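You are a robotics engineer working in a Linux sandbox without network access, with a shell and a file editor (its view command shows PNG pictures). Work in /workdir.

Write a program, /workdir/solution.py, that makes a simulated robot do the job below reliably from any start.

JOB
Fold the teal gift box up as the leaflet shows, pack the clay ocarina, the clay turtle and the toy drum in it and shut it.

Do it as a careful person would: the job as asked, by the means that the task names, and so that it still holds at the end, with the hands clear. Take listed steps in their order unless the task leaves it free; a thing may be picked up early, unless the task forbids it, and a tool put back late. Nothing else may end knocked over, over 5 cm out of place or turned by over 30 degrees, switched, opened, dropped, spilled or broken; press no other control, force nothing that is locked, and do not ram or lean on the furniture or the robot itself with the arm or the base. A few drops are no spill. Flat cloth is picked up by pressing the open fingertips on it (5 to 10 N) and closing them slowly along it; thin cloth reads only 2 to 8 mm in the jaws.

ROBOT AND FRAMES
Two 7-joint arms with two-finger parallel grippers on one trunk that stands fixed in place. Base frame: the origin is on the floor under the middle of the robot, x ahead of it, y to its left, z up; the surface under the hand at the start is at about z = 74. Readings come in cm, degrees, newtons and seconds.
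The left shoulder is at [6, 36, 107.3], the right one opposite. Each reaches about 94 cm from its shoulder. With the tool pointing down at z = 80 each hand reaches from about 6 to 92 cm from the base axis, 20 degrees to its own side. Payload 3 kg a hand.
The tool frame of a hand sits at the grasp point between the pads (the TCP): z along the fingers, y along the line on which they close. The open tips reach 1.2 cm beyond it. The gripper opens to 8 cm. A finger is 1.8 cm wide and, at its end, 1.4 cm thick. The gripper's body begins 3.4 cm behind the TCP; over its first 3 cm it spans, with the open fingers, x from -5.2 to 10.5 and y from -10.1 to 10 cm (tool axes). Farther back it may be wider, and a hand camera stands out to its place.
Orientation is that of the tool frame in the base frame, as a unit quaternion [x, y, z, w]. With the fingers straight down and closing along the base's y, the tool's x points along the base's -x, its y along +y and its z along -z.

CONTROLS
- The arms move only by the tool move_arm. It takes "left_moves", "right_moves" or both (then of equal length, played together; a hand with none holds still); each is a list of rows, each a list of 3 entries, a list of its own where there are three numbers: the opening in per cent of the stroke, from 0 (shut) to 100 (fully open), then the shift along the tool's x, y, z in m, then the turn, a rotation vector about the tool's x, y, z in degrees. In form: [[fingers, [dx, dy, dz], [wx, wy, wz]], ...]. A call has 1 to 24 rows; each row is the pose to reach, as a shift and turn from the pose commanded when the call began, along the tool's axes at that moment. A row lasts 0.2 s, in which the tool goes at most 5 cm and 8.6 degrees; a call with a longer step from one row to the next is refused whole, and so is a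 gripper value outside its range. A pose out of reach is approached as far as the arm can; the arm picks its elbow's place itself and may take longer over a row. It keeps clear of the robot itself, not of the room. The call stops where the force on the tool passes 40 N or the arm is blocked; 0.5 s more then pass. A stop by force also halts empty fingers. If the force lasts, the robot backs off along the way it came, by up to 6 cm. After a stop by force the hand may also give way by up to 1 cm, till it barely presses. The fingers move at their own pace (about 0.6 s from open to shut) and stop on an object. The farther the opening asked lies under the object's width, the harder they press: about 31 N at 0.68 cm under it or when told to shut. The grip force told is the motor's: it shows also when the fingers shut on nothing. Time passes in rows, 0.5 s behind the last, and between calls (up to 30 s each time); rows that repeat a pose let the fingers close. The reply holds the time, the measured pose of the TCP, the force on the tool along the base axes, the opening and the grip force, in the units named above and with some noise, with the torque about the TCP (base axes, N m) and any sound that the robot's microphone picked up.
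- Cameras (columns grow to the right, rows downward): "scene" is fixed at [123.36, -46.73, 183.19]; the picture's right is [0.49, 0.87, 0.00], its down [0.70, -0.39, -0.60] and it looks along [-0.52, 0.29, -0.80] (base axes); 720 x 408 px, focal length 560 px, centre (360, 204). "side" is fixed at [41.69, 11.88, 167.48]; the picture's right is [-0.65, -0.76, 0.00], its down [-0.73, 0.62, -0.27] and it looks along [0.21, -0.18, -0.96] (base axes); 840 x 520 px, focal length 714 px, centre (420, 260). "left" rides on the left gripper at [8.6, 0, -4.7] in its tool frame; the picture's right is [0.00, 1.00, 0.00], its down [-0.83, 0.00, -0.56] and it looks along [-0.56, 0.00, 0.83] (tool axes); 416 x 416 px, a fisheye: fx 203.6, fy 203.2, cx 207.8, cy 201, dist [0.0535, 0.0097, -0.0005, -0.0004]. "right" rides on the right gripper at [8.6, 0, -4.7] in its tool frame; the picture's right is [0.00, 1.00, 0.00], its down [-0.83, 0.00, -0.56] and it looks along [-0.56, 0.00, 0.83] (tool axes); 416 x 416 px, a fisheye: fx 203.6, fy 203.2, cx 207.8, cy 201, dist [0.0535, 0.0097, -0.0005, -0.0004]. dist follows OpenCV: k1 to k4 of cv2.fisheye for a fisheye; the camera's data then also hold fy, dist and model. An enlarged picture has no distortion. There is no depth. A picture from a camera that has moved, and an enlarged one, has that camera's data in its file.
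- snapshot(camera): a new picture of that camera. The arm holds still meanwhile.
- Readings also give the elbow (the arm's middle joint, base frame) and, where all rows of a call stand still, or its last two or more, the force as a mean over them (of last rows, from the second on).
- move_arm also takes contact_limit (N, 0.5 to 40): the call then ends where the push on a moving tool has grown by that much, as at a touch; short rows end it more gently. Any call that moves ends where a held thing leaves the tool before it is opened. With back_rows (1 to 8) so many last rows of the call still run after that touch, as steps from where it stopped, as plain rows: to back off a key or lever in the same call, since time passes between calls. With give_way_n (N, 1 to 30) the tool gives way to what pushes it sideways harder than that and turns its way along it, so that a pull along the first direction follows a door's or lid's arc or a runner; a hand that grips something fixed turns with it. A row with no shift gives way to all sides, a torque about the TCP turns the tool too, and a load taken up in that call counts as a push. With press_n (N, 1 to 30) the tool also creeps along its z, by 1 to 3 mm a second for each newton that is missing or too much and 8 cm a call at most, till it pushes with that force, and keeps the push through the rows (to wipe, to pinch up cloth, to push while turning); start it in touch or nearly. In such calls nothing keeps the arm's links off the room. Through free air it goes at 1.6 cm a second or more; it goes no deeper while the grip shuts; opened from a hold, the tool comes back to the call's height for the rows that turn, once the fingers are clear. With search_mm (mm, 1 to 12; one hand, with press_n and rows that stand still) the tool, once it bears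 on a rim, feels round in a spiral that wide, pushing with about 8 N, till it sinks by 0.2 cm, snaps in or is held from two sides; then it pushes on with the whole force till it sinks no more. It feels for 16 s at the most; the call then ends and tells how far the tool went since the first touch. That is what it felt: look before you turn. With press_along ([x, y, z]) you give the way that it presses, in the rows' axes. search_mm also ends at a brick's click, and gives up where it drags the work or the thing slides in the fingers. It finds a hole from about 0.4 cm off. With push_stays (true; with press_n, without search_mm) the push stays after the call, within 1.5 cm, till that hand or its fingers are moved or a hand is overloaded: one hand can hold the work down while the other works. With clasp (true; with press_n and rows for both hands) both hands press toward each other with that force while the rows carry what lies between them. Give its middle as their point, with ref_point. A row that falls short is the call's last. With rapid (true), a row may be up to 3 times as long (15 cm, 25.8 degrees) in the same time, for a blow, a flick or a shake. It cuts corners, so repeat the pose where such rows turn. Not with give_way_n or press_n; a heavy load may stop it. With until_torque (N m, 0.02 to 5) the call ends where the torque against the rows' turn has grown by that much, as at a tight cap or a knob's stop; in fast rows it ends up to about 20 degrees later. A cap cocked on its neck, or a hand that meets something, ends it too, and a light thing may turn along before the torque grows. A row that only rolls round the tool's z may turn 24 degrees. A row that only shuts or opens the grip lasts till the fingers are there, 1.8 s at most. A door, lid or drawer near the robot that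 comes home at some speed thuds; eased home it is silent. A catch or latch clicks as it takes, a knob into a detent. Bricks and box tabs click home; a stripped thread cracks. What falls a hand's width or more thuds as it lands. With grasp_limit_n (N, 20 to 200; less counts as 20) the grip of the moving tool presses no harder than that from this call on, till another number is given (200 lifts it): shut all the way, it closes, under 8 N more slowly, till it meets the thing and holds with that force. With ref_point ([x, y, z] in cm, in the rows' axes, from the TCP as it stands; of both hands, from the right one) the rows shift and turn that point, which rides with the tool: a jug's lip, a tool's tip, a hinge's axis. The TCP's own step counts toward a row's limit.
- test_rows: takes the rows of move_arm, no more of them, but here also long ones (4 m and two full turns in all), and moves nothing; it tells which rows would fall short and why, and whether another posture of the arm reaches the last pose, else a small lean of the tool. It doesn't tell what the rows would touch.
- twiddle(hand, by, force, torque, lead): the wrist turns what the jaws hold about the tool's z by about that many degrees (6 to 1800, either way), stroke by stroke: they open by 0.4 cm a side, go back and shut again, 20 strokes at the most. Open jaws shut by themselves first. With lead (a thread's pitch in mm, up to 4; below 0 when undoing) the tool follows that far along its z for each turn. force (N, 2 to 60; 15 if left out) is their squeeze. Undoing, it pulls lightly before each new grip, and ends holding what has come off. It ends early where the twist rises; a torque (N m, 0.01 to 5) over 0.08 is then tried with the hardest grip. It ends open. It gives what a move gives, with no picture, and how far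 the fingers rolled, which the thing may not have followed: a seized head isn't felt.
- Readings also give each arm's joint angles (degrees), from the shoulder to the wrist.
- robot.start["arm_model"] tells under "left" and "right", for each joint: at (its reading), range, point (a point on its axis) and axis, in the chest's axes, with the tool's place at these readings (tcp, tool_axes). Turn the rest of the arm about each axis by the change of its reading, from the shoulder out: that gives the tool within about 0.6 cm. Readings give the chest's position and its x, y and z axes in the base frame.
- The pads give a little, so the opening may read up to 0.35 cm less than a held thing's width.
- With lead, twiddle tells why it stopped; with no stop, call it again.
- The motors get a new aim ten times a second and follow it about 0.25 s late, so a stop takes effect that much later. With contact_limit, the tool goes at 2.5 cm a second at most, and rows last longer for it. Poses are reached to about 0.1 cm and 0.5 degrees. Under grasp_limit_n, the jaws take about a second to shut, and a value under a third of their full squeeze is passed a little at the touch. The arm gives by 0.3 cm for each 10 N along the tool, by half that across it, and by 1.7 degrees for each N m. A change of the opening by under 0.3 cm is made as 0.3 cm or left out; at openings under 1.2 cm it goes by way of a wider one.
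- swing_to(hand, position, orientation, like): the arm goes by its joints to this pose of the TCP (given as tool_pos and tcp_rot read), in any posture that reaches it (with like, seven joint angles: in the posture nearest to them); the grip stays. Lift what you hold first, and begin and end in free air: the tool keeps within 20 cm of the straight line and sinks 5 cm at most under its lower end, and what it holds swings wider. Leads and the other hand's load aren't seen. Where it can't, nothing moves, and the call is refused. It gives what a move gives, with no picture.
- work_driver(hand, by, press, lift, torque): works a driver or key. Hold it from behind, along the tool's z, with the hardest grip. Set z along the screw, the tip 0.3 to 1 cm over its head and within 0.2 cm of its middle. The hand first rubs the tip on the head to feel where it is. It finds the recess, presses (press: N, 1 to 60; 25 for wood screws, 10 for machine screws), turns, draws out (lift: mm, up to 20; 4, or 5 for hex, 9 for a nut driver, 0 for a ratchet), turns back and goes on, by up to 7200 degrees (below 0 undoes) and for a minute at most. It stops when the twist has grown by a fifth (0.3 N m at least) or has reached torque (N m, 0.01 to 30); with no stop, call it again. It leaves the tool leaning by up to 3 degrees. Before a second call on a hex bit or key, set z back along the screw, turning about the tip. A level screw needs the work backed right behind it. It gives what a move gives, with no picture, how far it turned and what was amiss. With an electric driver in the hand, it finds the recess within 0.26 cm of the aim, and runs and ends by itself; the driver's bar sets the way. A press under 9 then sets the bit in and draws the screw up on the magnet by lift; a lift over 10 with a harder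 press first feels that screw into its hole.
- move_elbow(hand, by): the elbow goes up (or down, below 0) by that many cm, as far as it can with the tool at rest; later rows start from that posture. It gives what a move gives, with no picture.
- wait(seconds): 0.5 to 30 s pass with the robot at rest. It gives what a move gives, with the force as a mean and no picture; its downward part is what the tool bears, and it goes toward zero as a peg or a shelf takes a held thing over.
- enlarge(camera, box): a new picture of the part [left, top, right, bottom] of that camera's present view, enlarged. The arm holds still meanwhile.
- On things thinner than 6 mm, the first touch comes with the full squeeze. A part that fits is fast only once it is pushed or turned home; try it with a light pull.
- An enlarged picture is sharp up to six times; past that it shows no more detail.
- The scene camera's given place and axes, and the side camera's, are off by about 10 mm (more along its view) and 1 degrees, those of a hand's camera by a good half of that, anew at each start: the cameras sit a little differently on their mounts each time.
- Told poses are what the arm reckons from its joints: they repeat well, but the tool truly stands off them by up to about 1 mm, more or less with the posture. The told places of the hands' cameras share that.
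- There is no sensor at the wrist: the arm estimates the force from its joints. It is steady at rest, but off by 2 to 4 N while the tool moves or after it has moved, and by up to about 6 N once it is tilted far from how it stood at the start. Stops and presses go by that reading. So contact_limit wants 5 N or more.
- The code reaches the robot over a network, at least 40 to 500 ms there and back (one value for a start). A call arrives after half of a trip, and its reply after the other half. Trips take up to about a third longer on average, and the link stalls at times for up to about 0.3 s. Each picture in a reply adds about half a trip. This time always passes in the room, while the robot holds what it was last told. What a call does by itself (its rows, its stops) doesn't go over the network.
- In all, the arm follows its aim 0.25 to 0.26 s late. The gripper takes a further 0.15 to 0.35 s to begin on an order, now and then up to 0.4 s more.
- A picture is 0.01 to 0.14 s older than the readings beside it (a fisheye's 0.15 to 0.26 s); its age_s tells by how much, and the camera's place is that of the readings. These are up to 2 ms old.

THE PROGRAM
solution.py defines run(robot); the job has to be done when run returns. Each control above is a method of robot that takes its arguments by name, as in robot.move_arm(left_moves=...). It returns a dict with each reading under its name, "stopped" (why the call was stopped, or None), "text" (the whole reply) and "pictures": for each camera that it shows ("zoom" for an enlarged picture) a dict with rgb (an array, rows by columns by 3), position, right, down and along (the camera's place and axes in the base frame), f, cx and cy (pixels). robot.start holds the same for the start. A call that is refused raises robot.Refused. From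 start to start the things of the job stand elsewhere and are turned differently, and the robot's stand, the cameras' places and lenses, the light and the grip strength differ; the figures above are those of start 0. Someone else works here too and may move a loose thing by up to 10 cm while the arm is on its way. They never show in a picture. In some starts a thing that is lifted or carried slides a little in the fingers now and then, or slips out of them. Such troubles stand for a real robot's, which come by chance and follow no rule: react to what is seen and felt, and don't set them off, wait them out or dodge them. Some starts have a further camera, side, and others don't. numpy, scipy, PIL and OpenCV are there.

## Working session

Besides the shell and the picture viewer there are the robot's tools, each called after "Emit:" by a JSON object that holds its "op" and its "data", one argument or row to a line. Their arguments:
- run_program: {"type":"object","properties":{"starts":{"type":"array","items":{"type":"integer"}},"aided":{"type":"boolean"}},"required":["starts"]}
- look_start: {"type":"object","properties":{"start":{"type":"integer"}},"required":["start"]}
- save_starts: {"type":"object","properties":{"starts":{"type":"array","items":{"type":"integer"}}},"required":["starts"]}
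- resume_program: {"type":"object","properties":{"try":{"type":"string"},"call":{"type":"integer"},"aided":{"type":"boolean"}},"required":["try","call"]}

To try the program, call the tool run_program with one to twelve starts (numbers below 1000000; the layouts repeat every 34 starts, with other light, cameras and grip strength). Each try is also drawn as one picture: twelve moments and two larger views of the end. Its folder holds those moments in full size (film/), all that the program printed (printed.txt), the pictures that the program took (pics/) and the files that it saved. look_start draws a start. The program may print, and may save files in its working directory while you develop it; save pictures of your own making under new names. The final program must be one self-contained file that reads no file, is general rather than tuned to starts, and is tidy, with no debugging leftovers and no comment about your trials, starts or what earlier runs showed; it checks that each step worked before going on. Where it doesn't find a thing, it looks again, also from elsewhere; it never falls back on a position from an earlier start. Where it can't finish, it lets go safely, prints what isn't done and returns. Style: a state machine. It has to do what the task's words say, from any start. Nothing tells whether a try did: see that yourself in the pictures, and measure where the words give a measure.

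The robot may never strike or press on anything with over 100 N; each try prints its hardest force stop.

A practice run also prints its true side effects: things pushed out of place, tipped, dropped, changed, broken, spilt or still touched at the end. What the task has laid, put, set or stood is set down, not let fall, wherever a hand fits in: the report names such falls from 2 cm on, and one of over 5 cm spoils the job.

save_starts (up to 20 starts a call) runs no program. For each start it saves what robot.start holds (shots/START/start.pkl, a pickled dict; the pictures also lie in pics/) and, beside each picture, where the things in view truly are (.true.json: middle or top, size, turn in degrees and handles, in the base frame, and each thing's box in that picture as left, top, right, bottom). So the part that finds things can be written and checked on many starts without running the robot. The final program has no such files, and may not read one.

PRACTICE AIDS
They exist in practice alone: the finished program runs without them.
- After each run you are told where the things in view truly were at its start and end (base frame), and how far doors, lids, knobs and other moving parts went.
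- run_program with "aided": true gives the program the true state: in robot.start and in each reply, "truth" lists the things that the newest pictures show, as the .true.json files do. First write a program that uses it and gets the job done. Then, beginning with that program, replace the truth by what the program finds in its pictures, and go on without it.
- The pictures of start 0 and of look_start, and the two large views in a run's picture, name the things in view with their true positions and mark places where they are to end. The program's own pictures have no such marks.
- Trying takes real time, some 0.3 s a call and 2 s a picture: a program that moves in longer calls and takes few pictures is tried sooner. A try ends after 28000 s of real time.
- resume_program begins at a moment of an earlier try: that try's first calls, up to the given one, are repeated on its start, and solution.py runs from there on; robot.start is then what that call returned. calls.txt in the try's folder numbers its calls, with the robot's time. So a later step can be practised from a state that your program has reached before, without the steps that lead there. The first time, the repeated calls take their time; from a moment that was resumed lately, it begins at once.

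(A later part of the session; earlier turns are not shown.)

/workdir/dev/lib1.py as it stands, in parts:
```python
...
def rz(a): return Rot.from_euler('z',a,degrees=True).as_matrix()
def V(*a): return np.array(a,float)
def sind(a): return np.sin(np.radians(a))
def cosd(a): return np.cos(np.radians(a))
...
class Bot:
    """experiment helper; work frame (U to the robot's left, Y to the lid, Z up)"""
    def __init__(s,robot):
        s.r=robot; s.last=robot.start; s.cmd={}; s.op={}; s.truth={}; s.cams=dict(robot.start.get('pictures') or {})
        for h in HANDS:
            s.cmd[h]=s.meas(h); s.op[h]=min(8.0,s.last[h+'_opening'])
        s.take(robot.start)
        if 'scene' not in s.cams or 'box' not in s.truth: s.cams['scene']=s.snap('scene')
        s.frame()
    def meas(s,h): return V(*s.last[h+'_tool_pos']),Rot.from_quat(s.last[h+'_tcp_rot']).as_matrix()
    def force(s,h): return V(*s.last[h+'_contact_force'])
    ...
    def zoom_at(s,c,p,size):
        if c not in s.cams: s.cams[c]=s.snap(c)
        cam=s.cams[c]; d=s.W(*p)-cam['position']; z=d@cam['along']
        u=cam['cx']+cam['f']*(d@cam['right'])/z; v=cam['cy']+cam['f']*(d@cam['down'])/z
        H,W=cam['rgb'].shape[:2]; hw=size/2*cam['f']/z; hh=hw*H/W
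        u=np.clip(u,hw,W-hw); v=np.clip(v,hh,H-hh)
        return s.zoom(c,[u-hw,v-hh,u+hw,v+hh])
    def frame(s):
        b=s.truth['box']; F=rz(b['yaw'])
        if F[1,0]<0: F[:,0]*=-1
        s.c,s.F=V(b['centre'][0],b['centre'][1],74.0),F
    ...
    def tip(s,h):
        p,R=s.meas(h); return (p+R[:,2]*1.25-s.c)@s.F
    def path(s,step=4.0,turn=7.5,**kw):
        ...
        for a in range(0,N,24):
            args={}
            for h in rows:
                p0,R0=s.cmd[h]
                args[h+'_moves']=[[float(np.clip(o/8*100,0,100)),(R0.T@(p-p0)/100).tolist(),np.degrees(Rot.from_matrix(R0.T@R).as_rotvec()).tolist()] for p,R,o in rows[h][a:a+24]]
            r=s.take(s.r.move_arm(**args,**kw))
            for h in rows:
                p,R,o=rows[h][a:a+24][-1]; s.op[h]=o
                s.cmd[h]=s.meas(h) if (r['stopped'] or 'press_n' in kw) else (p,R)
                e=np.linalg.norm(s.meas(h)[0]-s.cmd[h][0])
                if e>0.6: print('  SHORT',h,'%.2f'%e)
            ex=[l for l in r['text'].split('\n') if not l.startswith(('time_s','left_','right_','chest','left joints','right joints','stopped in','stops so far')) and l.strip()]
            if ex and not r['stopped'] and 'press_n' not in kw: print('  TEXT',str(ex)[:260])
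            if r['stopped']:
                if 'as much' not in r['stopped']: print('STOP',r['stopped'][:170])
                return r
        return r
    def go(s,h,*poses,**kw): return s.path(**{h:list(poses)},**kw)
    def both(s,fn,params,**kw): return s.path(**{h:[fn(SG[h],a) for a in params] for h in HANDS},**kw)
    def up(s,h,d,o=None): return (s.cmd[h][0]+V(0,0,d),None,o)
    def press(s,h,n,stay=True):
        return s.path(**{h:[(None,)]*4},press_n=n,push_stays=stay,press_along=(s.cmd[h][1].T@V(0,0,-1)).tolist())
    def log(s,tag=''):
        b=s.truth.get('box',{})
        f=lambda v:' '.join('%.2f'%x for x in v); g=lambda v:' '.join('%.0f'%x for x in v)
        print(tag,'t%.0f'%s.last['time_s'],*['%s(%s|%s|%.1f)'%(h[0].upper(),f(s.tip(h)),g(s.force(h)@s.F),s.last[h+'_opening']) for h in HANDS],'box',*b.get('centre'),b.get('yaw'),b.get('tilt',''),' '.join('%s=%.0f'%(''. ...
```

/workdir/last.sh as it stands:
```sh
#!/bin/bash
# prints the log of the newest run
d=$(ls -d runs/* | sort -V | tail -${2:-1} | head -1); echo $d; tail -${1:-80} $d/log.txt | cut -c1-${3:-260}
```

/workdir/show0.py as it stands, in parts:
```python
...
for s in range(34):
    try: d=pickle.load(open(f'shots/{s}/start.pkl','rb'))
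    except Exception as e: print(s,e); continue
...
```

Emit:
{"op": "run_program", "data": {
  "starts": [2],
  "aided": true
}}

```text
start 2: the program ran to its end; ended at 71 s after 36 calls; force stops 0; side effects: none; picture: runs/012_start2/film.png
truly, at the start (base frame, cm): teal gift box middle [59.5, -3.9, 74.1], turned 91.0 degrees; clay ocarina middle [64.4, 14.5, 75.1], turned -19.0 degrees; teal gift box inside top [59.3, -3.9, 74.3], turned 91.0 degrees; clay turtle middle [65.9, 21.5, 75.1], turned 170.0 degrees; toy drum middle [43.8, 14.4, 75.1], turned 152.0 degrees; leaflet middle [59.8, 38.0, 87.3], turned 5.0 degrees; teal gift box left back ear middle [50.0, -14.4, 74.1], turned to 0.0 degrees (shut 90.0, open 0.0); teal gift box left side middle [59.7, -14.1, 74.1], turned to -0.0 degrees (shut 90.0, open 0.0); teal gift box back wall middle [49.7, -4.2, 74.1], turned to -0.0 degrees (shut 90.0, open 0.0); teal gift box left lid wing middle [40.5, -13.5, 74.1], turned to 0.0 degrees (shut 90.0, open 0.0); teal gift box lid middle [40.5, -4.4, 74.1], turned to 0.0 degrees (shut 90.0, open 0.0); teal gift box left front ear middle [69.5, -13.9, 74.1], turned to -0.0 degrees (shut 90.0, open 0.0); teal gift box right back ear middle [49.5, 6.0, 74.1], turned to 0.0 degrees (shut 90.0, open 0.0); teal gift box front wall middle [69.2, -3.7, 74.1], turned to -0.0 degrees (shut 90.0, open 0.0); teal gift box lid flap middle [31.8, -4.6, 74.1], turned to 0.0 degrees (shut 90.0, open 0.0); teal gift box right lid wing middle [40.0, 4.7, 74.1], turned to 0.0 degrees (shut 90.0, open 0.0)
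truly, at the end (base frame, cm): teal gift box middle [57.0, -5.2, 74.2], turned 91.0 degrees; clay ocarina middle [64.4, 14.5, 75.1], turned -19.0 degrees; teal gift box inside top [56.8, -5.2, 74.3], turned 91.0 degrees; clay turtle middle [65.9, 21.5, 75.1], turned 170.0 degrees; toy drum middle [43.8, 14.4, 75.1], turned 152.0 degrees; teal gift box right side middle [56.9, 5.0, 74.2], turned to 0.7 degrees (shut 90.0, open 0.0); teal gift box left side middle [57.1, -15.4, 74.2], turned to 1.1 degrees (shut 90.0, open 0.0); teal gift box left back ear middle [47.4, -15.5, 74.2], turned to -0.0 degrees (shut 90.0, open 0.0); teal gift box right back ear middle [47.2, 4.9, 74.2], turned to 0.0 degrees (shut 90.0, open 0.0); teal gift box right front ear middle [66.7, 5.1, 74.2], turned to 0.3 degrees (shut 90.0, open 0.0); teal gift box left front ear middle [66.9, -15.3, 74.2], turned to 0.2 degrees (shut 90.0, open 0.0); teal gift box front wall middle [66.7, -5.1, 74.2], turned to 0.3 degrees (shut 90.0, open 0.0); teal gift box back wall middle [47.3, -5.3, 74.2], turned to -0.0 degrees (shut 90.0, open 0.0); teal gift box wall top middle [69.6, -5.1, 74.2], turned to -0.0 degrees (shut 90.0, open 0.0); teal gift box left lid wing middle [37.9, -14.5, 74.2], turned to 0.0 degrees (shut 90.0, open 0.0); teal gift box right lid wing middle [37.7, 3.7, 74.2], turned to 0.4 degrees (shut 90.0, open 0.0)
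truly, parts that move: teal gift box left back ear turns from 90 (shut) to 0 (open) degrees: 0 at the start, 0 to 0 on the way, -0 at the end; teal gift box left side turns from 90 (shut) to 0 (open) degrees: -0 at the start, -0.1 to 1.2 on the way, 1.1 at the end; teal gift box back wall turns from 90 (shut) to 0 (open) degrees: -0 at the start, -0.9 to -0 on the way, -0 at the end; teal gift box left lid wing turns from 90 (shut) to 0 (open) degrees: 0 at the start, 0 to 0 on the way, 0 at the end; teal gift box lid turns from 90 (shut) to 0 (open) degrees: 0 at the start, 0 to 0 on the way, 0 at the end; teal gift box left front ear turns from 90 (shut) to 0 (open) degrees: -0 at the start, -0 to 0.2 on the way, 0.2 at the end; teal gift box right back ear turns from 90 (shut) to 0 (open) degrees: 0 at the start, 0 to 0 on the way, 0 at the end; teal gift box front wall turns from 90 (shut) to 0 (open) degrees: -0 at the start, -0 to 0.3 on the way, 0.3 at the end
```

```bash
cd /workdir && ./last.sh
```

```text
runs/012_start2
start t0 L(32.16 10.85 24.34|0 0 0|8.0) R(-9.63 8.62 24.22|0 0 0|8.0) box 59.5 -3.9 74.1 91.0 0 
touch t5 L(20.05 -0.00 19.98|-2 -0 -0|0.0) R(-0.04 -0.09 0.28|1 -0 0|8.0) box 59.5 -3.9 74.2 91.0 0 
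pressed t6 L(20.05 0.02 19.99|-2 -0 -0|0.0) R(-0.04 -0.08 0.27|-2 2 8|8.0) box 59.5 -3.9 74.1 91.0 0 
slid t9 L(20.06 0.01 19.99|-2 -0 -0|0.0) R(-2.85 2.80 0.28|4 -2 9|8.0) box 57.0 -6.1 74.1 90.0 0 
up t10 L(22.25 -2.14 19.99|-2 -1 0|0.0) R(-0.85 0.52 2.81|1 -0 -1|8.0) box 57.0 -6.1 74.2 90.0 0 
table t13 L(14.84 0.00 -0.02|-1 -0 -0|0.0) R(-14.90 0.23 0.23|0 1 1|0.0) box 57.0 -6.1 74.2 90.0 0 
table t15 L(14.85 -0.01 -0.01|-1 -0 -0|0.0) R(-14.89 0.20 -1.49|0 0 2|0.0) box 57.0 -6.1 74.2 90.0 0 
  SHORT right 0.63
at t16 L(14.17 -0.07 0.02|2 -1 1|0.0) R(-14.31 0.27 -1.94|-3 1 1|0.0) box 56.9 -6.0 74.2 90.0 0 
  SHORT right 0.73
squeeze t17 L(14.12 -0.07 0.02|6 -1 1|0.0) R(-14.31 0.23 -1.93|-8 1 2|0.0) box 57.0 -6.0 74.2 90.0 0 
  SHORT right 0.68
a15 t18 L(14.00 -0.02 1.16|4 -2 -0|0.0) R(-14.06 0.24 -0.68|-6 -0 -1|0.0) box 56.9 -6.1 75.0 90.0 1 bw=-1
  SHORT left 0.76
  SHORT right 1.05
a30 t20 L(13.92 -0.09 2.29|14 -1 -1|0.0) R(-14.00 0.24 0.37|-14 0 -2|0.0) box 57.0 -6.1 75.9 90.0 0 bw=-1 ls=1 rs=3
a54 t22 L(11.73 0.04 3.82|-0 -1 -2|0.0) R(-11.92 0.25 1.86|0 -0 -0|0.0) box 56.9 -5.4 74.2 91.0 0 ls=1 rs=1
turned t26 L(11.39 -0.05 2.70|-2 -1 -1|0.0) R(-11.56 0.21 2.20|1 -0 1|0.0) box 56.9 -5.4 74.2 91.0 0 ls=1 rs=1
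c90 t28 L(8.72 0.05 3.26|-0 0 0|0.0) R(-8.90 0.21 2.74|-0 0 2|0.0) box 56.9 -5.4 74.2 91.0 0 ls=1 rs=1
c130 t31 L(6.89 0.03 2.28|-1 -1 2|0.0) R(-7.01 0.22 1.78|-0 -0 0|0.0) box 56.9 -5.4 74.2 91.0 0 ls=1 rs=1
back t35 L(10.42 -0.01 3.01|-1 -1 -1|0.0) R(-10.55 0.22 2.57|1 -0 0|0.0) box 56.9 -5.4 74.2 91.0 0 ls=1 rs=1
  SHORT right 0.61
c150 t39 L(6.29 0.04 1.51|-1 1 -1|0.0) R(-6.40 0.23 0.92|0 -1 1|0.0) box 56.9 -5.4 74.2 91.0 0 ls=1 rs=1
back t43 L(10.39 0.00 3.00|-1 -2 -1|0.0) R(-10.55 0.21 2.53|2 -0 1|0.0) box 56.9 -5.4 74.2 91.0 0 ls=1 rs=1
c160 t48 L(6.00 0.05 1.11|-2 -1 1|0.0) R(-6.18 0.21 0.65|-1 -1 2|0.0) box 56.9 -5.4 74.2 91.0 0 ls=1 rs=1
back t51 L(10.48 0.01 3.00|-1 -1 -0|0.0) R(-10.55 0.18 2.56|1 -0 0|0.0) box 56.9 -5.4 74.2 91.0 0 ls=1 rs=1
c170 t56 L(5.77 0.01 0.70|-0 -1 0|0.0) R(-5.96 0.14 0.39|-3 -0 5|0.0) box 57.0 -5.3 74.1 91.0 0 ls=1 rs=1
back t60 L(10.42 0.02 3.01|-1 -1 0|0.0) R(-10.54 0.21 2.49|1 -1 0|0.0) box 57.0 -5.3 74.2 91.0 0 ls=1 rs=1
c178 t64 L(5.74 0.03 0.38|-1 -0 2|0.0) R(-5.96 0.12 0.35|-3 1 12|0.0) box 57.0 -5.2 74.1 91.0 0 ls=1 rs=1
back t68 L(10.43 0.02 3.00|-2 -0 0|0.0) R(-10.61 0.20 2.54|2 0 1|0.0) box 57.0 -5.2 74.2 91.0 0 ls=1 rs=1
end t71 L(14.89 0.04 14.80|-0 -1 -0|0.0) R(-14.99 0.23 14.36|-0 -0 -1|0.0) box 57.0 -5.2 74.2 91.0 0 ls=1 rs=1
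```

```bash
cd /workdir && cat > dev/tops.py <<'E'
import pickle,cv2,numpy as np,sys
def rect(p,x0,x1,y0,y1,res,z=74):
    xs=np.arange(x1,x0,-res); ys=np.arange(y1,y0,-res)
    X,Y=np.meshgrid(xs,ys,indexing='ij')
    d=np.stack([X,Y,np.full_like(X,z)],-1)-np.array(p['position'])
    zz=d@np.array(p['along']); u=p['cx']+p['f']*(d@np.array(p['right']))/zz; v=p['cy']+p['f']*(d@np.array(p['down']))/zz
    return cv2.remap(p['rgb'][...,::-1].copy(),u.astype('f4'),v.astype('f4'),cv2.INTER_LINEAR)
ims=[]
for s in map(int,sys.argv[1:]):
    d=pickle.load(open(f'shots/{s}/start.pkl','rb'))
    res=0.3; im=rect(d['pictures']['scene'],15,110,-50,35,res)
    for x in range(20,110,10):
        r=int((110-x)/res); cv2.line(im,(0,r),(8,r),(0,255,255),1); cv2.putText(im,str(x),(9,r+3),0,0.3,(0,255,255))
    for y in range(-40,40,10):
        c=int((35-y)/res); cv2.line(im,(c,im.shape[0]),(c,im.shape[0]-8),(0,255,255),1); cv2.putText(im,str(y),(c-8,im.shape[0]-10),0,0.3,(0,255,255))
    cv2.putText(im,str(s),(im.shape[1]-30,15),0,0.55,(255,255,0),2)
    ims.append(im)
while len(ims)%6: ims.append(ims[0]*0)
cv2.imwrite('v/a.png',np.vstack([np.hstack(ims[i:i+6]) for i in range(0,len(ims),6)]))
E
python3 dev/tops.py $(seq 0 17) && cp v/a.png v/b.png && python3 dev/tops.py $(seq 18 33)
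```

```text
(no output)
```

View /workdir/v/b.png

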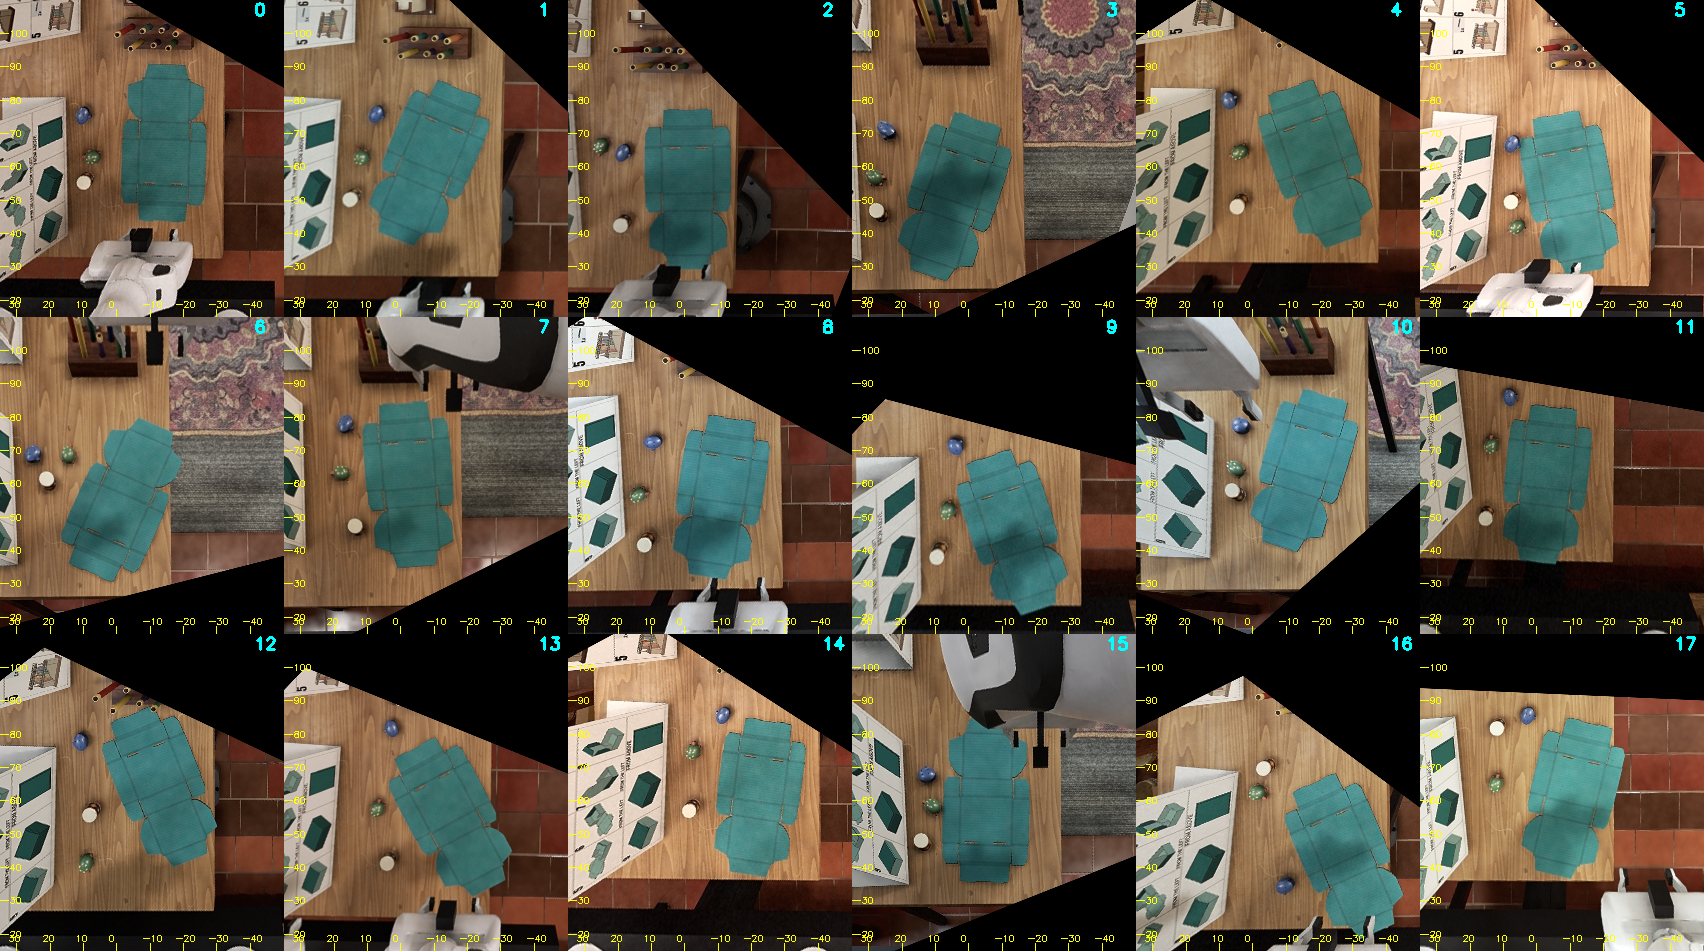

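View /workdir/v/a.png

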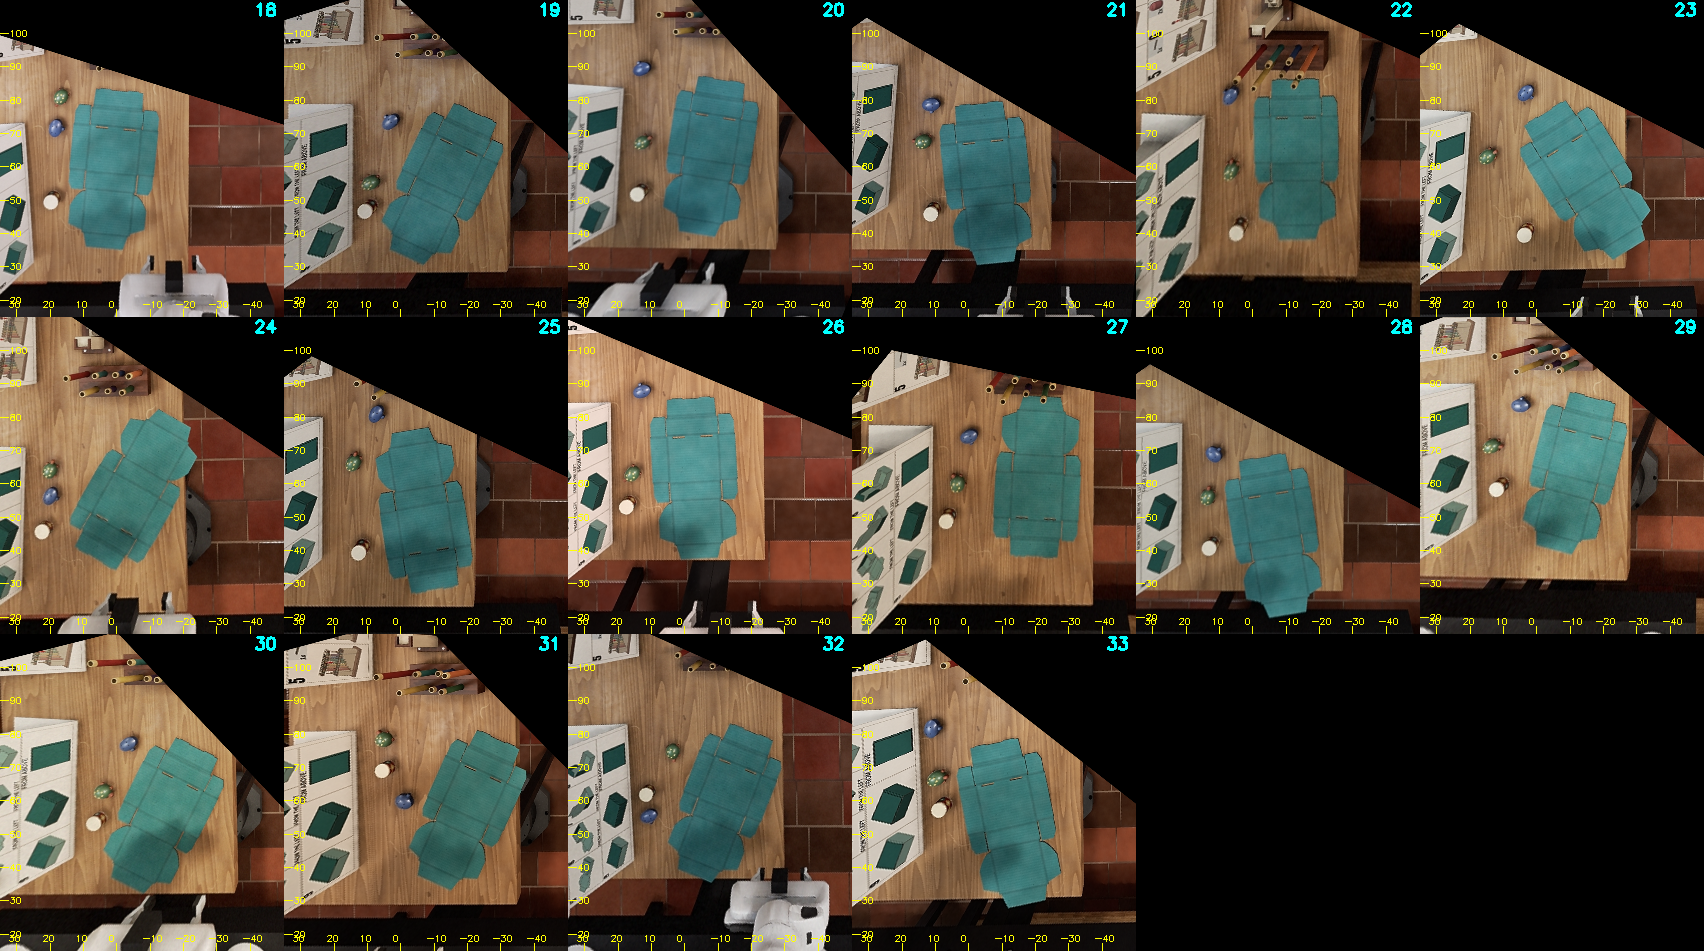

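```bash
cd /workdir
python3 - <<'E'
s=open('/workdir/dev/lib1.py').read()
s=s.replace("""                s.cmd[h]=s.meas(h) if (r['stopped'] or 'press_n' in kw) else (p,R)
                e=np.linalg.norm(s.meas(h)[0]-s.cmd[h][0])
""","""                if r['stopped'] or 'press_n' in kw:
                    soft='press_n' in kw or 'as much' in r['stopped']
                    keep=soft and Rot.from_matrix(R.T@s.meas(h)[1]).magnitude()<0.03
                    s.cmd[h]=(s.meas(h)[0],R if keep else s.meas(h)[1]); s.unsure[h]=True
                else:
                    s.cmd[h]=(p,R)
                    if s.unsure.get(h) and np.linalg.norm(s.force(h))<4 and np.linalg.norm(p-p00[h])>1:
                        s.cmd[h]=(s.meas(h)[0],R); s.unsure[h]=False
                e=np.linalg.norm(s.meas(h)[0]-s.cmd[h][0])
""").replace("            args={}\n","            args={}; p00={h:s.cmd[h][0] for h in rows}\n").replace("s.truth={};","s.truth={}; s.unsure={};")
s+='''    def hold(s,h,pose,n=15):
        p,R,o=pose
        s.go(h,(p+V(0,0,0.5),R,o)); s.go(h,(p-V(0,0,0.8),R,o),contact_limit=5,step=0.3); z=s.tip(h)[2]
        s.press(h,n); return z
    def look(s,p=(0,0,3),size=42,side=True):
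        s.zoom_at('scene',p,size)
        if side: s.zoom_at('side',p,size)
OTHER={'left':'right','right':'left'}
'''
open('/workdir/dev/lib1.py','w').write(s)
E
cat > dev/f2.py <<'E'
def slide(B):
    P=B.P
    B.path(left=[B.up('left',4),P((20,0,20),90)],right=[B.up('right',4),P((0,0,15),90,o=8)])
    B.go('right',P((0,0,1),90,o=8)); B.go('right',P((0,0,-0.5),90,o=8),contact_limit=5,step=0.3)
    B.press('right',8,False)
    p,R=B.cmd['right']
    B.path(right=[(p+V(-4.4,0,0),rz(-1.3)@R,8)],step=0.5,press_n=8)
    B.go('right',B.up('right',3)); B.frame(); B.log('slid')
def start_panel(B,h,hinge,length,y,hold_u,top=54,hy=None):
    P=B.P; s=SG[h]; g=OTHER[h]; hy=y if hy is None else hy
    H=lambda z:P((-s*hold_u,hy,z),90+90*s,-s*8,0,2)
    T=lambda u,z,roll=0:P((s*u,y,z),90,s*roll,0,0,(-s*1.25,0))
    B.path(**{h:[T(hinge+length+2,8),T(hinge+length+0.7,2)],g:[H(8),H(2)]})
    z=B.hold(g,H(0.4),18); B.log('held %.2f'%z)
    B.go(h,T(hinge+length+0.5,0.03))
    B.go(h,T(hinge+length-1,0.03),contact_limit=5,step=0.15); B.log('edge')
    e=abs(B.tip(h)[0])-1.25; hinge=e+0.2-length
    def A(a):
        r=length+np.interp(a,[0,30,70],[-0.2,-0.25,-0.6])
        return T(hinge+r*cosd(a)+0.15*sind(a),0.18+r*sind(a)-0.15*cosd(a),np.interp(a,[10,50],[0,15]))
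    for a0,a1 in ((0,15),(15,30),(30,top)):
        B.go(h,*[A(a) for a in np.arange(a0+3,a1+1,3)]); B.log('a%d'%a1)
    B.go(h,T(hinge+length+0.5,3.5,15),T(hinge+length+2,8,5)); B.go(g,B.up(g,6)); B.log('let go'); B.frame()
def overfold(B,hinge,length,y,tops):
    P=B.P
    def S(s,u,z,off=0.9): return P((s*u,y,z),90-90*s,s*8,0,0,(-s*off,0))
    B.both(lambda s,a:S(s,*a),[(hinge+length+2,8),(hinge+length+0.5,1.2)])
    def C(s,a):
        r=np.interp(a,[20,50,90,150],[length-0.3,length-0.8,3.3,2.6])
        return S(s,hinge+r*cosd(a)+0.15*sind(a),0.15+r*sind(a)-0.15*cosd(a)-np.interp(a,[20,50,70],[0.6,0.4,0]),np.interp(a,[130,170],[0.9,0.7]))
    B.both(C,np.arange(20,61,5)); B.log('c60')
    B.both(C,np.arange(65,91,5)); B.log('c90')
    for top in tops:
        B.both(C,np.linspace(90,top,12)); B.log('c%d'%top)
        if top==tops[-1]: B.look((0,y,3))
        B.both(C,np.linspace(top,60,16)); B.log('back')
        if top!=tops[-1]: B.both(C,np.linspace(60,90,4))
    B.both(lambda s,a:S(s,*a),[(hinge+4,4),(hinge+6,12)]); B.log('end'); B.frame(); B.look((0,y,3))
def run(robot):
    B=Bot(robot)
    slide(B)
    start_panel(B,'right',7.65,5.1,0,3.5)
    start_panel(B,'left',7.65,5.1,0,3.5)
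    overfold(B,7.65,5.1,0,(130,150,160,170,178))
E
cat dev/lib1.py dev/f2.py > solution.py
```

```text
(no output)
```

Emit:
{"op": "run_program", "data": {
  "starts": [2],
  "aided": true
}}

```text
start 2: the program ran to its end; ended at 97 s after 50 calls; force stops 0; side effects: none; picture: runs/013_start2/film.png
truly, at the start (base frame, cm): teal gift box middle [59.5, -3.9, 74.1], turned 91.0 degrees; clay ocarina middle [64.4, 14.5, 75.1], turned -19.0 degrees; teal gift box inside top [59.3, -3.9, 74.3], turned 91.0 degrees; clay turtle middle [65.9, 21.5, 75.1], turned 170.0 degrees; toy drum middle [43.8, 14.4, 75.1], turned 152.0 degrees; leaflet middle [59.8, 38.0, 87.3], turned 5.0 degrees; teal gift box left back ear middle [50.0, -14.4, 74.1], turned to 0.0 degrees (shut 90.0, open 0.0); teal gift box left side middle [59.7, -14.1, 74.1], turned to -0.0 degrees (shut 90.0, open 0.0); teal gift box back wall middle [49.7, -4.2, 74.1], turned to -0.0 degrees (shut 90.0, open 0.0); teal gift box left lid wing middle [40.5, -13.5, 74.1], turned to 0.0 degrees (shut 90.0, open 0.0); teal gift box lid middle [40.5, -4.4, 74.1], turned to 0.0 degrees (shut 90.0, open 0.0); teal gift box left front ear middle [69.5, -13.9, 74.1], turned to -0.0 degrees (shut 90.0, open 0.0); teal gift box right back ear middle [49.5, 6.0, 74.1], turned to 0.0 degrees (shut 90.0, open 0.0); teal gift box front wall middle [69.2, -3.7, 74.1], turned to -0.0 degrees (shut 90.0, open 0.0); teal gift box lid flap middle [31.8, -4.6, 74.1], turned to 0.0 degrees (shut 90.0, open 0.0); teal gift box right lid wing middle [40.0, 4.7, 74.1], turned to 0.0 degrees (shut 90.0, open 0.0)
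truly, at the end (base frame, cm): teal gift box middle [56.0, -4.0, 74.2], turned 91.0 degrees; clay ocarina middle [64.4, 14.5, 75.1], turned -19.0 degrees; teal gift box inside top [55.9, -4.0, 74.3], turned 91.0 degrees; clay turtle middle [65.9, 21.5, 75.1], turned 170.0 degrees; toy drum middle [43.8, 14.4, 75.1], turned 152.0 degrees; teal gift box right side middle [55.8, 6.3, 74.2], turned to 0.4 degrees (shut 90.0, open 0.0); teal gift box left side middle [56.2, -14.2, 74.2], turned to 0.0 degrees (shut 90.0, open 0.0); teal gift box right back ear middle [46.2, 6.1, 74.2], turned to 0.0 degrees (shut 90.0, open 0.0); teal gift box right front ear middle [65.6, 6.4, 74.2], turned to 0.0 degrees (shut 90.0, open 0.0); teal gift box left back ear middle [46.5, -14.3, 74.2], turned to 0.0 degrees (shut 90.0, open 0.0); teal gift box left front ear middle [66.0, -14.0, 74.2], turned to 0.0 degrees (shut 90.0, open 0.0); teal gift box back wall middle [46.3, -4.1, 74.2], turned to -0.0 degrees (shut 90.0, open 0.0); teal gift box front wall middle [65.8, -3.8, 74.2], turned to 0.0 degrees (shut 90.0, open 0.0); teal gift box wall top middle [68.6, -3.7, 74.2], turned to -0.0 degrees (shut 90.0, open 0.0); teal gift box right lid wing middle [36.6, 4.8, 74.2], turned to 0.0 degrees (shut 90.0, open 0.0); teal gift box left lid wing middle [37.0, -13.4, 74.2], turned to 0.0 degrees (shut 90.0, open 0.0)
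truly, parts that move: teal gift box left back ear turns from 90 (shut) to 0 (open) degrees: 0 at the start, 0 to 0 on the way, 0 at the end; teal gift box left side turns from 90 (shut) to 0 (open) degrees: -0 at the start, -0 to 0.2 on the way, 0 at the end; teal gift box back wall turns from 90 (shut) to 0 (open) degrees: -0 at the start, -0 to -0 on the way, -0 at the end; teal gift box left lid wing turns from 90 (shut) to 0 (open) degrees: 0 at the start, 0 to 0 on the way, 0 at the end; teal gift box lid turns from 90 (shut) to 0 (open) degrees: 0 at the start, 0 to 0 on the way, 0 at the end; teal gift box left front ear turns from 90 (shut) to 0 (open) degrees: -0 at the start, -0 to -0 on the way, 0 at the end; teal gift box right back ear turns from 90 (shut) to 0 (open) degrees: 0 at the start, 0 to 0 on the way, 0 at the end; teal gift box front wall turns from 90 (shut) to 0 (open) degrees: -0 at the start, -0 to -0 on the way, 0 at the end
```

```bash
cd /workdir && ./last.sh
```

```text
runs/013_start2
slid t10 L(19.93 -3.61 19.95|-2 -1 0|0.0) R(0.00 0.82 2.74|0 0 -0|8.0) box 55.9 -3.9 74.1 91.0 0 
held 0.40 t17 L(3.47 0.01 0.36|3 6 18|2.0) R(-14.72 0.05 2.05|0 -0 1|0.0) box 56.0 -3.9 74.1 91.0 0 
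edge t20 L(3.47 0.00 0.36|3 6 18|2.0) R(-14.14 0.03 0.03|-1 -1 0|0.0) box 56.0 -4.0 74.1 91.0 0 
a15 t21 L(3.46 -0.02 0.36|3 5 18|2.0) R(-13.96 0.00 1.31|0 2 -0|0.0) box 56.0 -4.0 74.1 91.0 0 
a30 t23 L(3.45 -0.01 0.36|3 5 18|2.0) R(-13.54 0.02 2.29|0 0 0|0.0) box 56.0 -4.0 74.1 91.0 0 
a54 t25 L(3.45 -0.02 0.36|3 5 18|2.0) R(-12.00 0.05 3.57|0 -0 0|0.0) box 56.0 -4.0 74.1 91.0 0 
let go t28 L(3.54 0.13 5.47|-2 1 -0|2.0) R(-16.29 -0.10 7.75|2 1 1|0.0) box 56.0 -3.9 74.2 91.0 0 
held 0.42 t36 L(14.68 -0.07 2.06|-1 -1 -0|0.0) R(-3.46 0.00 0.39|-2 5 18|2.0) box 56.0 -3.9 74.1 91.0 0 
edge t39 L(14.01 -0.02 0.14|0 -2 1|0.0) R(-3.45 -0.02 0.39|-1 4 18|2.0) box 56.0 -3.9 74.1 91.0 0 
a15 t40 L(13.84 -0.05 1.23|-2 -2 0|0.0) R(-3.45 -0.03 0.39|-2 5 18|2.0) box 56.0 -3.9 74.1 91.0 0 
a30 t42 L(13.32 0.02 2.33|-1 -0 -1|0.0) R(-3.45 -0.03 0.39|-2 4 18|2.0) box 56.0 -3.9 74.1 91.0 0 
a54 t44 L(11.88 0.01 3.47|-0 -1 -1|0.0) R(-3.44 -0.04 0.39|-1 4 17|2.0) box 56.1 -3.9 74.1 91.0 0 
let go t47 L(16.19 -0.03 7.79|-2 -1 -1|0.0) R(-3.53 0.04 5.58|0 0 0|2.0) box 56.0 -4.0 74.2 91.0 0 
c60 t53 L(10.67 -0.02 3.20|-0 -1 -0|0.0) R(-10.64 -0.01 3.35|-1 -1 -1|0.0) box 56.0 -4.0 74.2 91.0 0 
c90 t55 L(8.73 0.06 3.23|-1 -1 -0|0.0) R(-8.62 -0.05 3.35|-1 -0 0|0.0) box 56.0 -4.0 74.2 91.0 0 
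c130 t58 L(6.84 0.01 2.21|-1 -2 1|0.0) R(-6.77 -0.02 2.44|-0 1 1|0.0) box 56.0 -4.0 74.2 91.0 0 
back t62 L(10.73 -0.02 3.19|-1 -1 1|0.0) R(-10.64 -0.03 3.36|2 -1 0|0.0) box 56.0 -4.0 74.2 91.0 0 
c150 t66 L(6.28 0.03 1.42|-1 -2 0|0.0) R(-6.25 -0.07 1.54|0 -1 1|0.0) box 56.0 -4.0 74.2 91.0 0 
back t70 L(10.70 0.01 3.17|-1 -0 -0|0.0) R(-10.66 -0.02 3.36|2 -0 0|0.0) box 56.0 -4.0 74.2 91.0 0 
c160 t74 L(6.04 0.03 1.02|-1 -2 -2|0.0) R(-6.01 -0.02 1.17|-0 -0 2|0.0) box 56.0 -4.0 74.2 91.0 0 
back t78 L(10.70 0.00 3.22|-1 -1 0|0.0) R(-10.66 -0.06 3.32|2 -1 0|0.0) box 56.0 -4.0 74.2 91.0 0 
c170 t82 L(5.83 0.06 0.54|-0 0 -1|0.0) R(-5.85 -0.04 0.70|0 -0 1|0.0) box 56.0 -4.0 74.2 91.0 0 
back t86 L(10.72 0.03 3.21|-2 -1 0|0.0) R(-10.72 -0.06 3.32|1 -0 1|0.0) box 56.0 -4.0 74.2 91.0 0 
c178 t91 L(5.77 0.00 0.38|-0 -2 4|0.0) R(-5.74 -0.06 0.40|-0 2 4|0.0) box 56.0 -4.0 74.1 91.0 0 
back t95 L(10.74 0.07 3.19|-2 -0 -1|0.0) R(-10.70 -0.02 3.32|3 0 1|0.0) box 56.0 -4.0 74.2 91.0 0 
end t96 L(14.60 -0.01 11.76|-1 -2 -1|0.0) R(-14.53 0.01 11.93|1 -0 -1|0.0) box 56.0 -4.0 74.2 91.0 0 
```

```bash
cd /workdir && python3 - <<'E'
s=open('dev/f2.py').read()
s=s.replace("hinge=e+0.2-length","hinge=e-length")
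s=s.replace("    for a0,a1 in ((0,15),(15,30),(30,top)):","    B.go(h,A(0)); B.log('push')\n    for a0,a1 in ((0,15),(15,30),(30,top)):")
s=s.replace("[-0.2,-0.25,-0.6]","[-0.25,-0.3,-0.6]")
open('dev/f2.py','w').write(s)
E
cat dev/lib1.py dev/f2.py > solution.py
```

```text
(no output)
```

Emit:
{"op": "run_program", "data": {
  "starts": [2],
  "aided": true
}}

```text
start 2: the program ran to its end; ended at 96 s after 52 calls; force stops 2, the hardest at 44 N; side effects: none; picture: runs/014_start2/film.png
truly, at the start (base frame, cm): teal gift box middle [59.5, -3.9, 74.1], turned 91.0 degrees; clay ocarina middle [64.4, 14.5, 75.1], turned -19.0 degrees; teal gift box inside top [59.3, -3.9, 74.3], turned 91.0 degrees; clay turtle middle [65.9, 21.5, 75.1], turned 170.0 degrees; toy drum middle [43.8, 14.4, 75.1], turned 152.0 degrees; leaflet middle [59.8, 38.0, 87.3], turned 5.0 degrees; teal gift box left back ear middle [50.0, -14.4, 74.1], turned to 0.0 degrees (shut 90.0, open 0.0); teal gift box left side middle [59.7, -14.1, 74.1], turned to -0.0 degrees (shut 90.0, open 0.0); teal gift box back wall middle [49.7, -4.2, 74.1], turned to -0.0 degrees (shut 90.0, open 0.0); teal gift box left lid wing middle [40.5, -13.5, 74.1], turned to 0.0 degrees (shut 90.0, open 0.0); teal gift box lid middle [40.5, -4.4, 74.1], turned to 0.0 degrees (shut 90.0, open 0.0); teal gift box left front ear middle [69.5, -13.9, 74.1], turned to -0.0 degrees (shut 90.0, open 0.0); teal gift box right back ear middle [49.5, 6.0, 74.1], turned to 0.0 degrees (shut 90.0, open 0.0); teal gift box front wall middle [69.2, -3.7, 74.1], turned to -0.0 degrees (shut 90.0, open 0.0); teal gift box lid flap middle [31.8, -4.6, 74.1], turned to 0.0 degrees (shut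 90.0, open 0.0); teal gift box right lid wing middle [40.0, 4.7, 74.1], turned to 0.0 degrees (shut 90.0, open 0.0)
truly, at the end (base frame, cm): teal gift box middle [56.3, -3.8, 74.2], turned 91.0 degrees; clay ocarina middle [64.4, 14.5, 75.1], turned -19.0 degrees; teal gift box inside top [56.1, -3.8, 74.3], turned 91.0 degrees; clay turtle middle [65.9, 21.5, 75.1], turned 170.0 degrees; toy drum middle [43.8, 14.4, 75.1], turned 152.0 degrees; teal gift box right side middle [56.2, 4.1, 76.7], turned to 85.5 degrees (shut 90.0, open 0.0); teal gift box left side middle [56.4, -11.8, 76.7], turned to 81.5 degrees (shut 90.0, open 0.0); teal gift box right back ear middle [46.5, 4.3, 76.7], turned to -6.7 degrees (shut 90.0, open 0.0); teal gift box left back ear middle [46.7, -12.0, 76.7], turned to -0.3 degrees (shut 90.0, open 0.0); teal gift box right front ear middle [65.9, 4.5, 76.7], turned to -6.6 degrees (shut 90.0, open 0.0); teal gift box left front ear middle [66.2, -11.7, 76.7], turned to -0.4 degrees (shut 90.0, open 0.0); teal gift box back wall middle [46.6, -3.9, 74.1], turned to -0.0 degrees (shut 90.0, open 0.0); teal gift box front wall middle [66.0, -3.7, 74.2], turned to 0.1 degrees (shut 90.0, open 0.0); teal gift box wall top middle [68.9, -3.6, 74.2], turned to 0.0 degrees (shut 90.0, open 0.0); teal gift box right lid wing middle [37.0, 5.1, 74.2], turned to 1.4 degrees (shut 90.0, open 0.0); teal gift box left lid wing middle [37.2, -13.2, 74.2], turned to 0.0 degrees (shut 90.0, open 0.0)
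truly, parts that move: teal gift box left back ear turns from 90 (shut) to 0 (open) degrees: 0 at the start, -8 to 0 on the way, -0.3 at the end; teal gift box left side turns from 90 (shut) to 0 (open) degrees: -0 at the start, -0 to 141.9 on the way, 81.5 at the end; teal gift box back wall turns from 90 (shut) to 0 (open) degrees: -0 at the start, -0.4 to 0.1 on the way, -0 at the end; teal gift box left lid wing turns from 90 (shut) to 0 (open) degrees: 0 at the start, 0 to 0 on the way, 0 at the end; teal gift box lid turns from 90 (shut) to 0 (open) degrees: 0 at the start, 0 to 0 on the way, 0 at the end; teal gift box left front ear turns from 90 (shut) to 0 (open) degrees: -0 at the start, -7.9 to -0 on the way, -0.4 at the end; teal gift box right back ear turns from 90 (shut) to 0 (open) degrees: 0 at the start, -19 to 0 on the way, -6.7 at the end; teal gift box front wall turns from 90 (shut) to 0 (open) degrees: -0 at the start, -0 to 0.1 on the way, 0.1 at the end
```

```bash
cd /workdir && ./last.sh
```

```text
runs/014_start2
slid t10 L(19.93 -3.61 19.95|-2 -1 0|0.0) R(0.00 0.82 2.74|0 0 -0|8.0) box 55.9 -3.9 74.1 91.0 0 
held 0.40 t17 L(3.47 0.01 0.36|3 6 18|2.0) R(-14.72 0.05 2.05|0 -0 1|0.0) box 56.0 -3.9 74.1 91.0 0 
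edge t20 L(3.47 0.00 0.36|3 6 18|2.0) R(-14.14 0.03 0.03|-1 -1 0|0.0) box 56.0 -4.0 74.1 91.0 0 
push t20 L(3.47 0.00 0.36|3 5 18|2.0) R(-14.11 0.03 0.02|-5 1 1|0.0) box 56.0 -4.0 74.1 91.0 0 
a15 t22 L(3.48 0.00 0.35|3 5 18|2.0) R(-14.00 0.01 1.15|-4 -1 -3|0.0) box 56.0 -3.9 74.1 91.0 0 ls=13
a30 t24 L(3.49 -0.01 0.35|3 5 18|2.0) R(-13.50 0.06 2.25|-7 -0 -1|0.0) box 56.0 -3.9 74.1 91.0 0 ls=28
a54 t26 L(3.51 -0.03 0.35|3 5 18|2.0) R(-12.10 -0.02 3.68|-9 -0 4|0.0) box 56.0 -3.9 74.1 91.0 0 ls=51
let go t29 L(3.50 0.06 5.43|-1 -1 -1|2.0) R(-16.09 -0.08 7.86|1 -0 2|0.0) box 56.0 -3.9 74.2 91.0 0 ls=21
held 0.44 t37 L(14.74 0.06 2.09|-0 -0 1|0.0) R(-3.50 -0.04 0.40|-3 7 20|2.0) box 56.0 -3.9 74.1 91.0 0 ls=21
edge t40 L(14.06 0.14 0.15|0 0 -0|0.0) R(-3.50 -0.05 0.41|-3 4 17|2.0) box 56.0 -3.9 74.1 91.0 0 ls=21
push t41 L(14.02 0.04 0.09|5 4 4|0.0) R(-3.52 -0.08 0.41|-2 2 16|2.0) box 56.1 -3.9 74.1 91.0 0 ls=21
a15 t42 L(13.87 -0.04 1.09|4 0 -3|0.0) R(-3.53 -0.10 0.38|-3 3 18|2.0) box 56.1 -3.9 74.1 91.0 0 ls=21 rs=12
a30 t44 L(13.44 -0.00 2.14|7 -0 -2|0.0) R(-3.54 -0.10 0.38|-3 3 19|2.0) box 56.1 -3.9 74.1 91.0 0 ls=21 rs=26
a54 t46 L(12.04 -0.06 3.63|9 1 4|0.0) R(-3.57 -0.12 0.37|-3 2 18|2.0) box 56.1 -3.9 74.1 91.0 0 ls=21 rs=50
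let go t48 L(16.03 -0.11 7.84|-2 -1 -0|0.0) R(-3.55 0.04 5.56|1 -1 -2|2.0) box 56.1 -3.9 74.2 91.0 0 ls=21 rs=20
c60 t54 L(10.82 -0.12 3.28|4 -2 2|0.0) R(-10.85 -0.12 3.36|-6 -1 3|0.0) box 56.1 -3.9 74.1 91.0 0 ls=63 rs=62
c90 t56 L(8.93 -0.08 3.23|3 -1 1|0.0) R(-8.79 -0.10 3.33|-6 -0 1|0.0) box 56.0 -3.9 75.2 91.0 4 ls=80 rs=88
c130 t59 L(6.97 -0.08 2.49|3 -2 4|0.0) R(-6.99 -0.07 2.37|-7 -1 1|0.0) box 55.9 -2.7 74.1 91.0 0 ls=102 rbe=-6 rfe=-6 rs=139
back t63 L(10.62 -0.04 3.17|-1 -1 -0|0.0) R(-10.68 -0.03 3.29|1 -1 1|0.0) box 56.0 -3.0 74.2 92.0 0 ls=53 rbe=-1 rfe=-1 rs=75
  SHORT left 0.93
c150 t68 L(6.45 -0.17 2.36|10 4 21|0.0) R(-6.33 -0.10 1.70|-3 -1 5|0.0) box 56.1 -2.9 74.1 91.0 0 ls=130 rbe=-12 rfe=-12 rs=144
back t71 L(10.60 -0.03 3.22|-1 -0 -0|0.0) R(-10.70 -0.05 3.25|2 -0 -0|0.0) box 56.1 -3.4 74.2 91.0 0 ls=66 rbe=-5 rfe=-5 rlw=1 rs=81
  SHORT left 0.97
  SHORT right 0.74
c160 t76 L(6.33 -0.04 1.98|12 6 22|0.0) R(-6.26 -0.09 1.76|-10 3 16|0.0) box 56.1 -3.5 74.1 91.0 0 lbe=-4 lfe=-4 ls=139 rbe=-14 rfe=-14 rs=144
back t80 L(10.64 -0.05 3.18|-1 -0 -1|0.0) R(-10.66 -0.06 3.26|3 0 0|0.0) box 56.0 -3.5 74.2 91.0 0 lbe=-1 lfe=-1 ls=74 rbe=-6 rfe=-6 rlw=1 rs=83
  SHORT left 1.25
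  SHORT right 1.18
c170 t84 L(6.25 -0.06 1.81|19 10 29|0.0) R(-6.25 -0.08 1.74|-16 8 25|0.0) box 56.1 -3.6 74.1 91.0 0 lbe=-8 lfe=-8 ls=142 rbe=-17 rfe=-17 rlw=1 rs=146
back t88 L(10.69 -0.01 3.19|-2 1 0|0.0) R(-10.69 -0.06 3.30|1 -0 2|0.0) box 56.0 -3.6 74.2 91.0 0 lbe=-1 lfe=-1 ls=80 rbe=-8 rfe=-8 rlw=1 rs=85
STOP stopped in row 12 (left hand): the force on the tool passed its limit at 42 N (the readings are from after the stop); the commanded pose is now the measured one
c178 t93 L(6.28 -0.29 1.93|3 -3 5|0.9) R(-6.37 -0.26 1.97|-3 1 6|0.0) box 56.1 -3.8 74.1 91.0 0 lbe=-7 lfe=-7 ls=139 rbe=-17 rfe=-17 rs=143
STOP stopped in row 3 (left hand): the force on the tool passed its limit at 44 N (the readings are from after the stop); the commanded pose is now the measured one
back t94 L(6.21 -0.34 1.86|3 2 6|0.0) R(-6.29 -0.46 1.94|-5 1 7|0.0) box 56.3 -3.8 74.1 91.0 0 lbe=-8 lfe=-8 ls=140 rbe=-19 rfe=-19 rlw=1 rs=144
end t96 L(14.45 0.02 11.59|-3 -1 -0|0.0) R(-14.46 0.02 11.60|0 0 -1|0.0) box 56.3 -3.8 74.2 91.0 0 ls=82 rbe=-7 rfe=-7 rlw=1 rs=86
```

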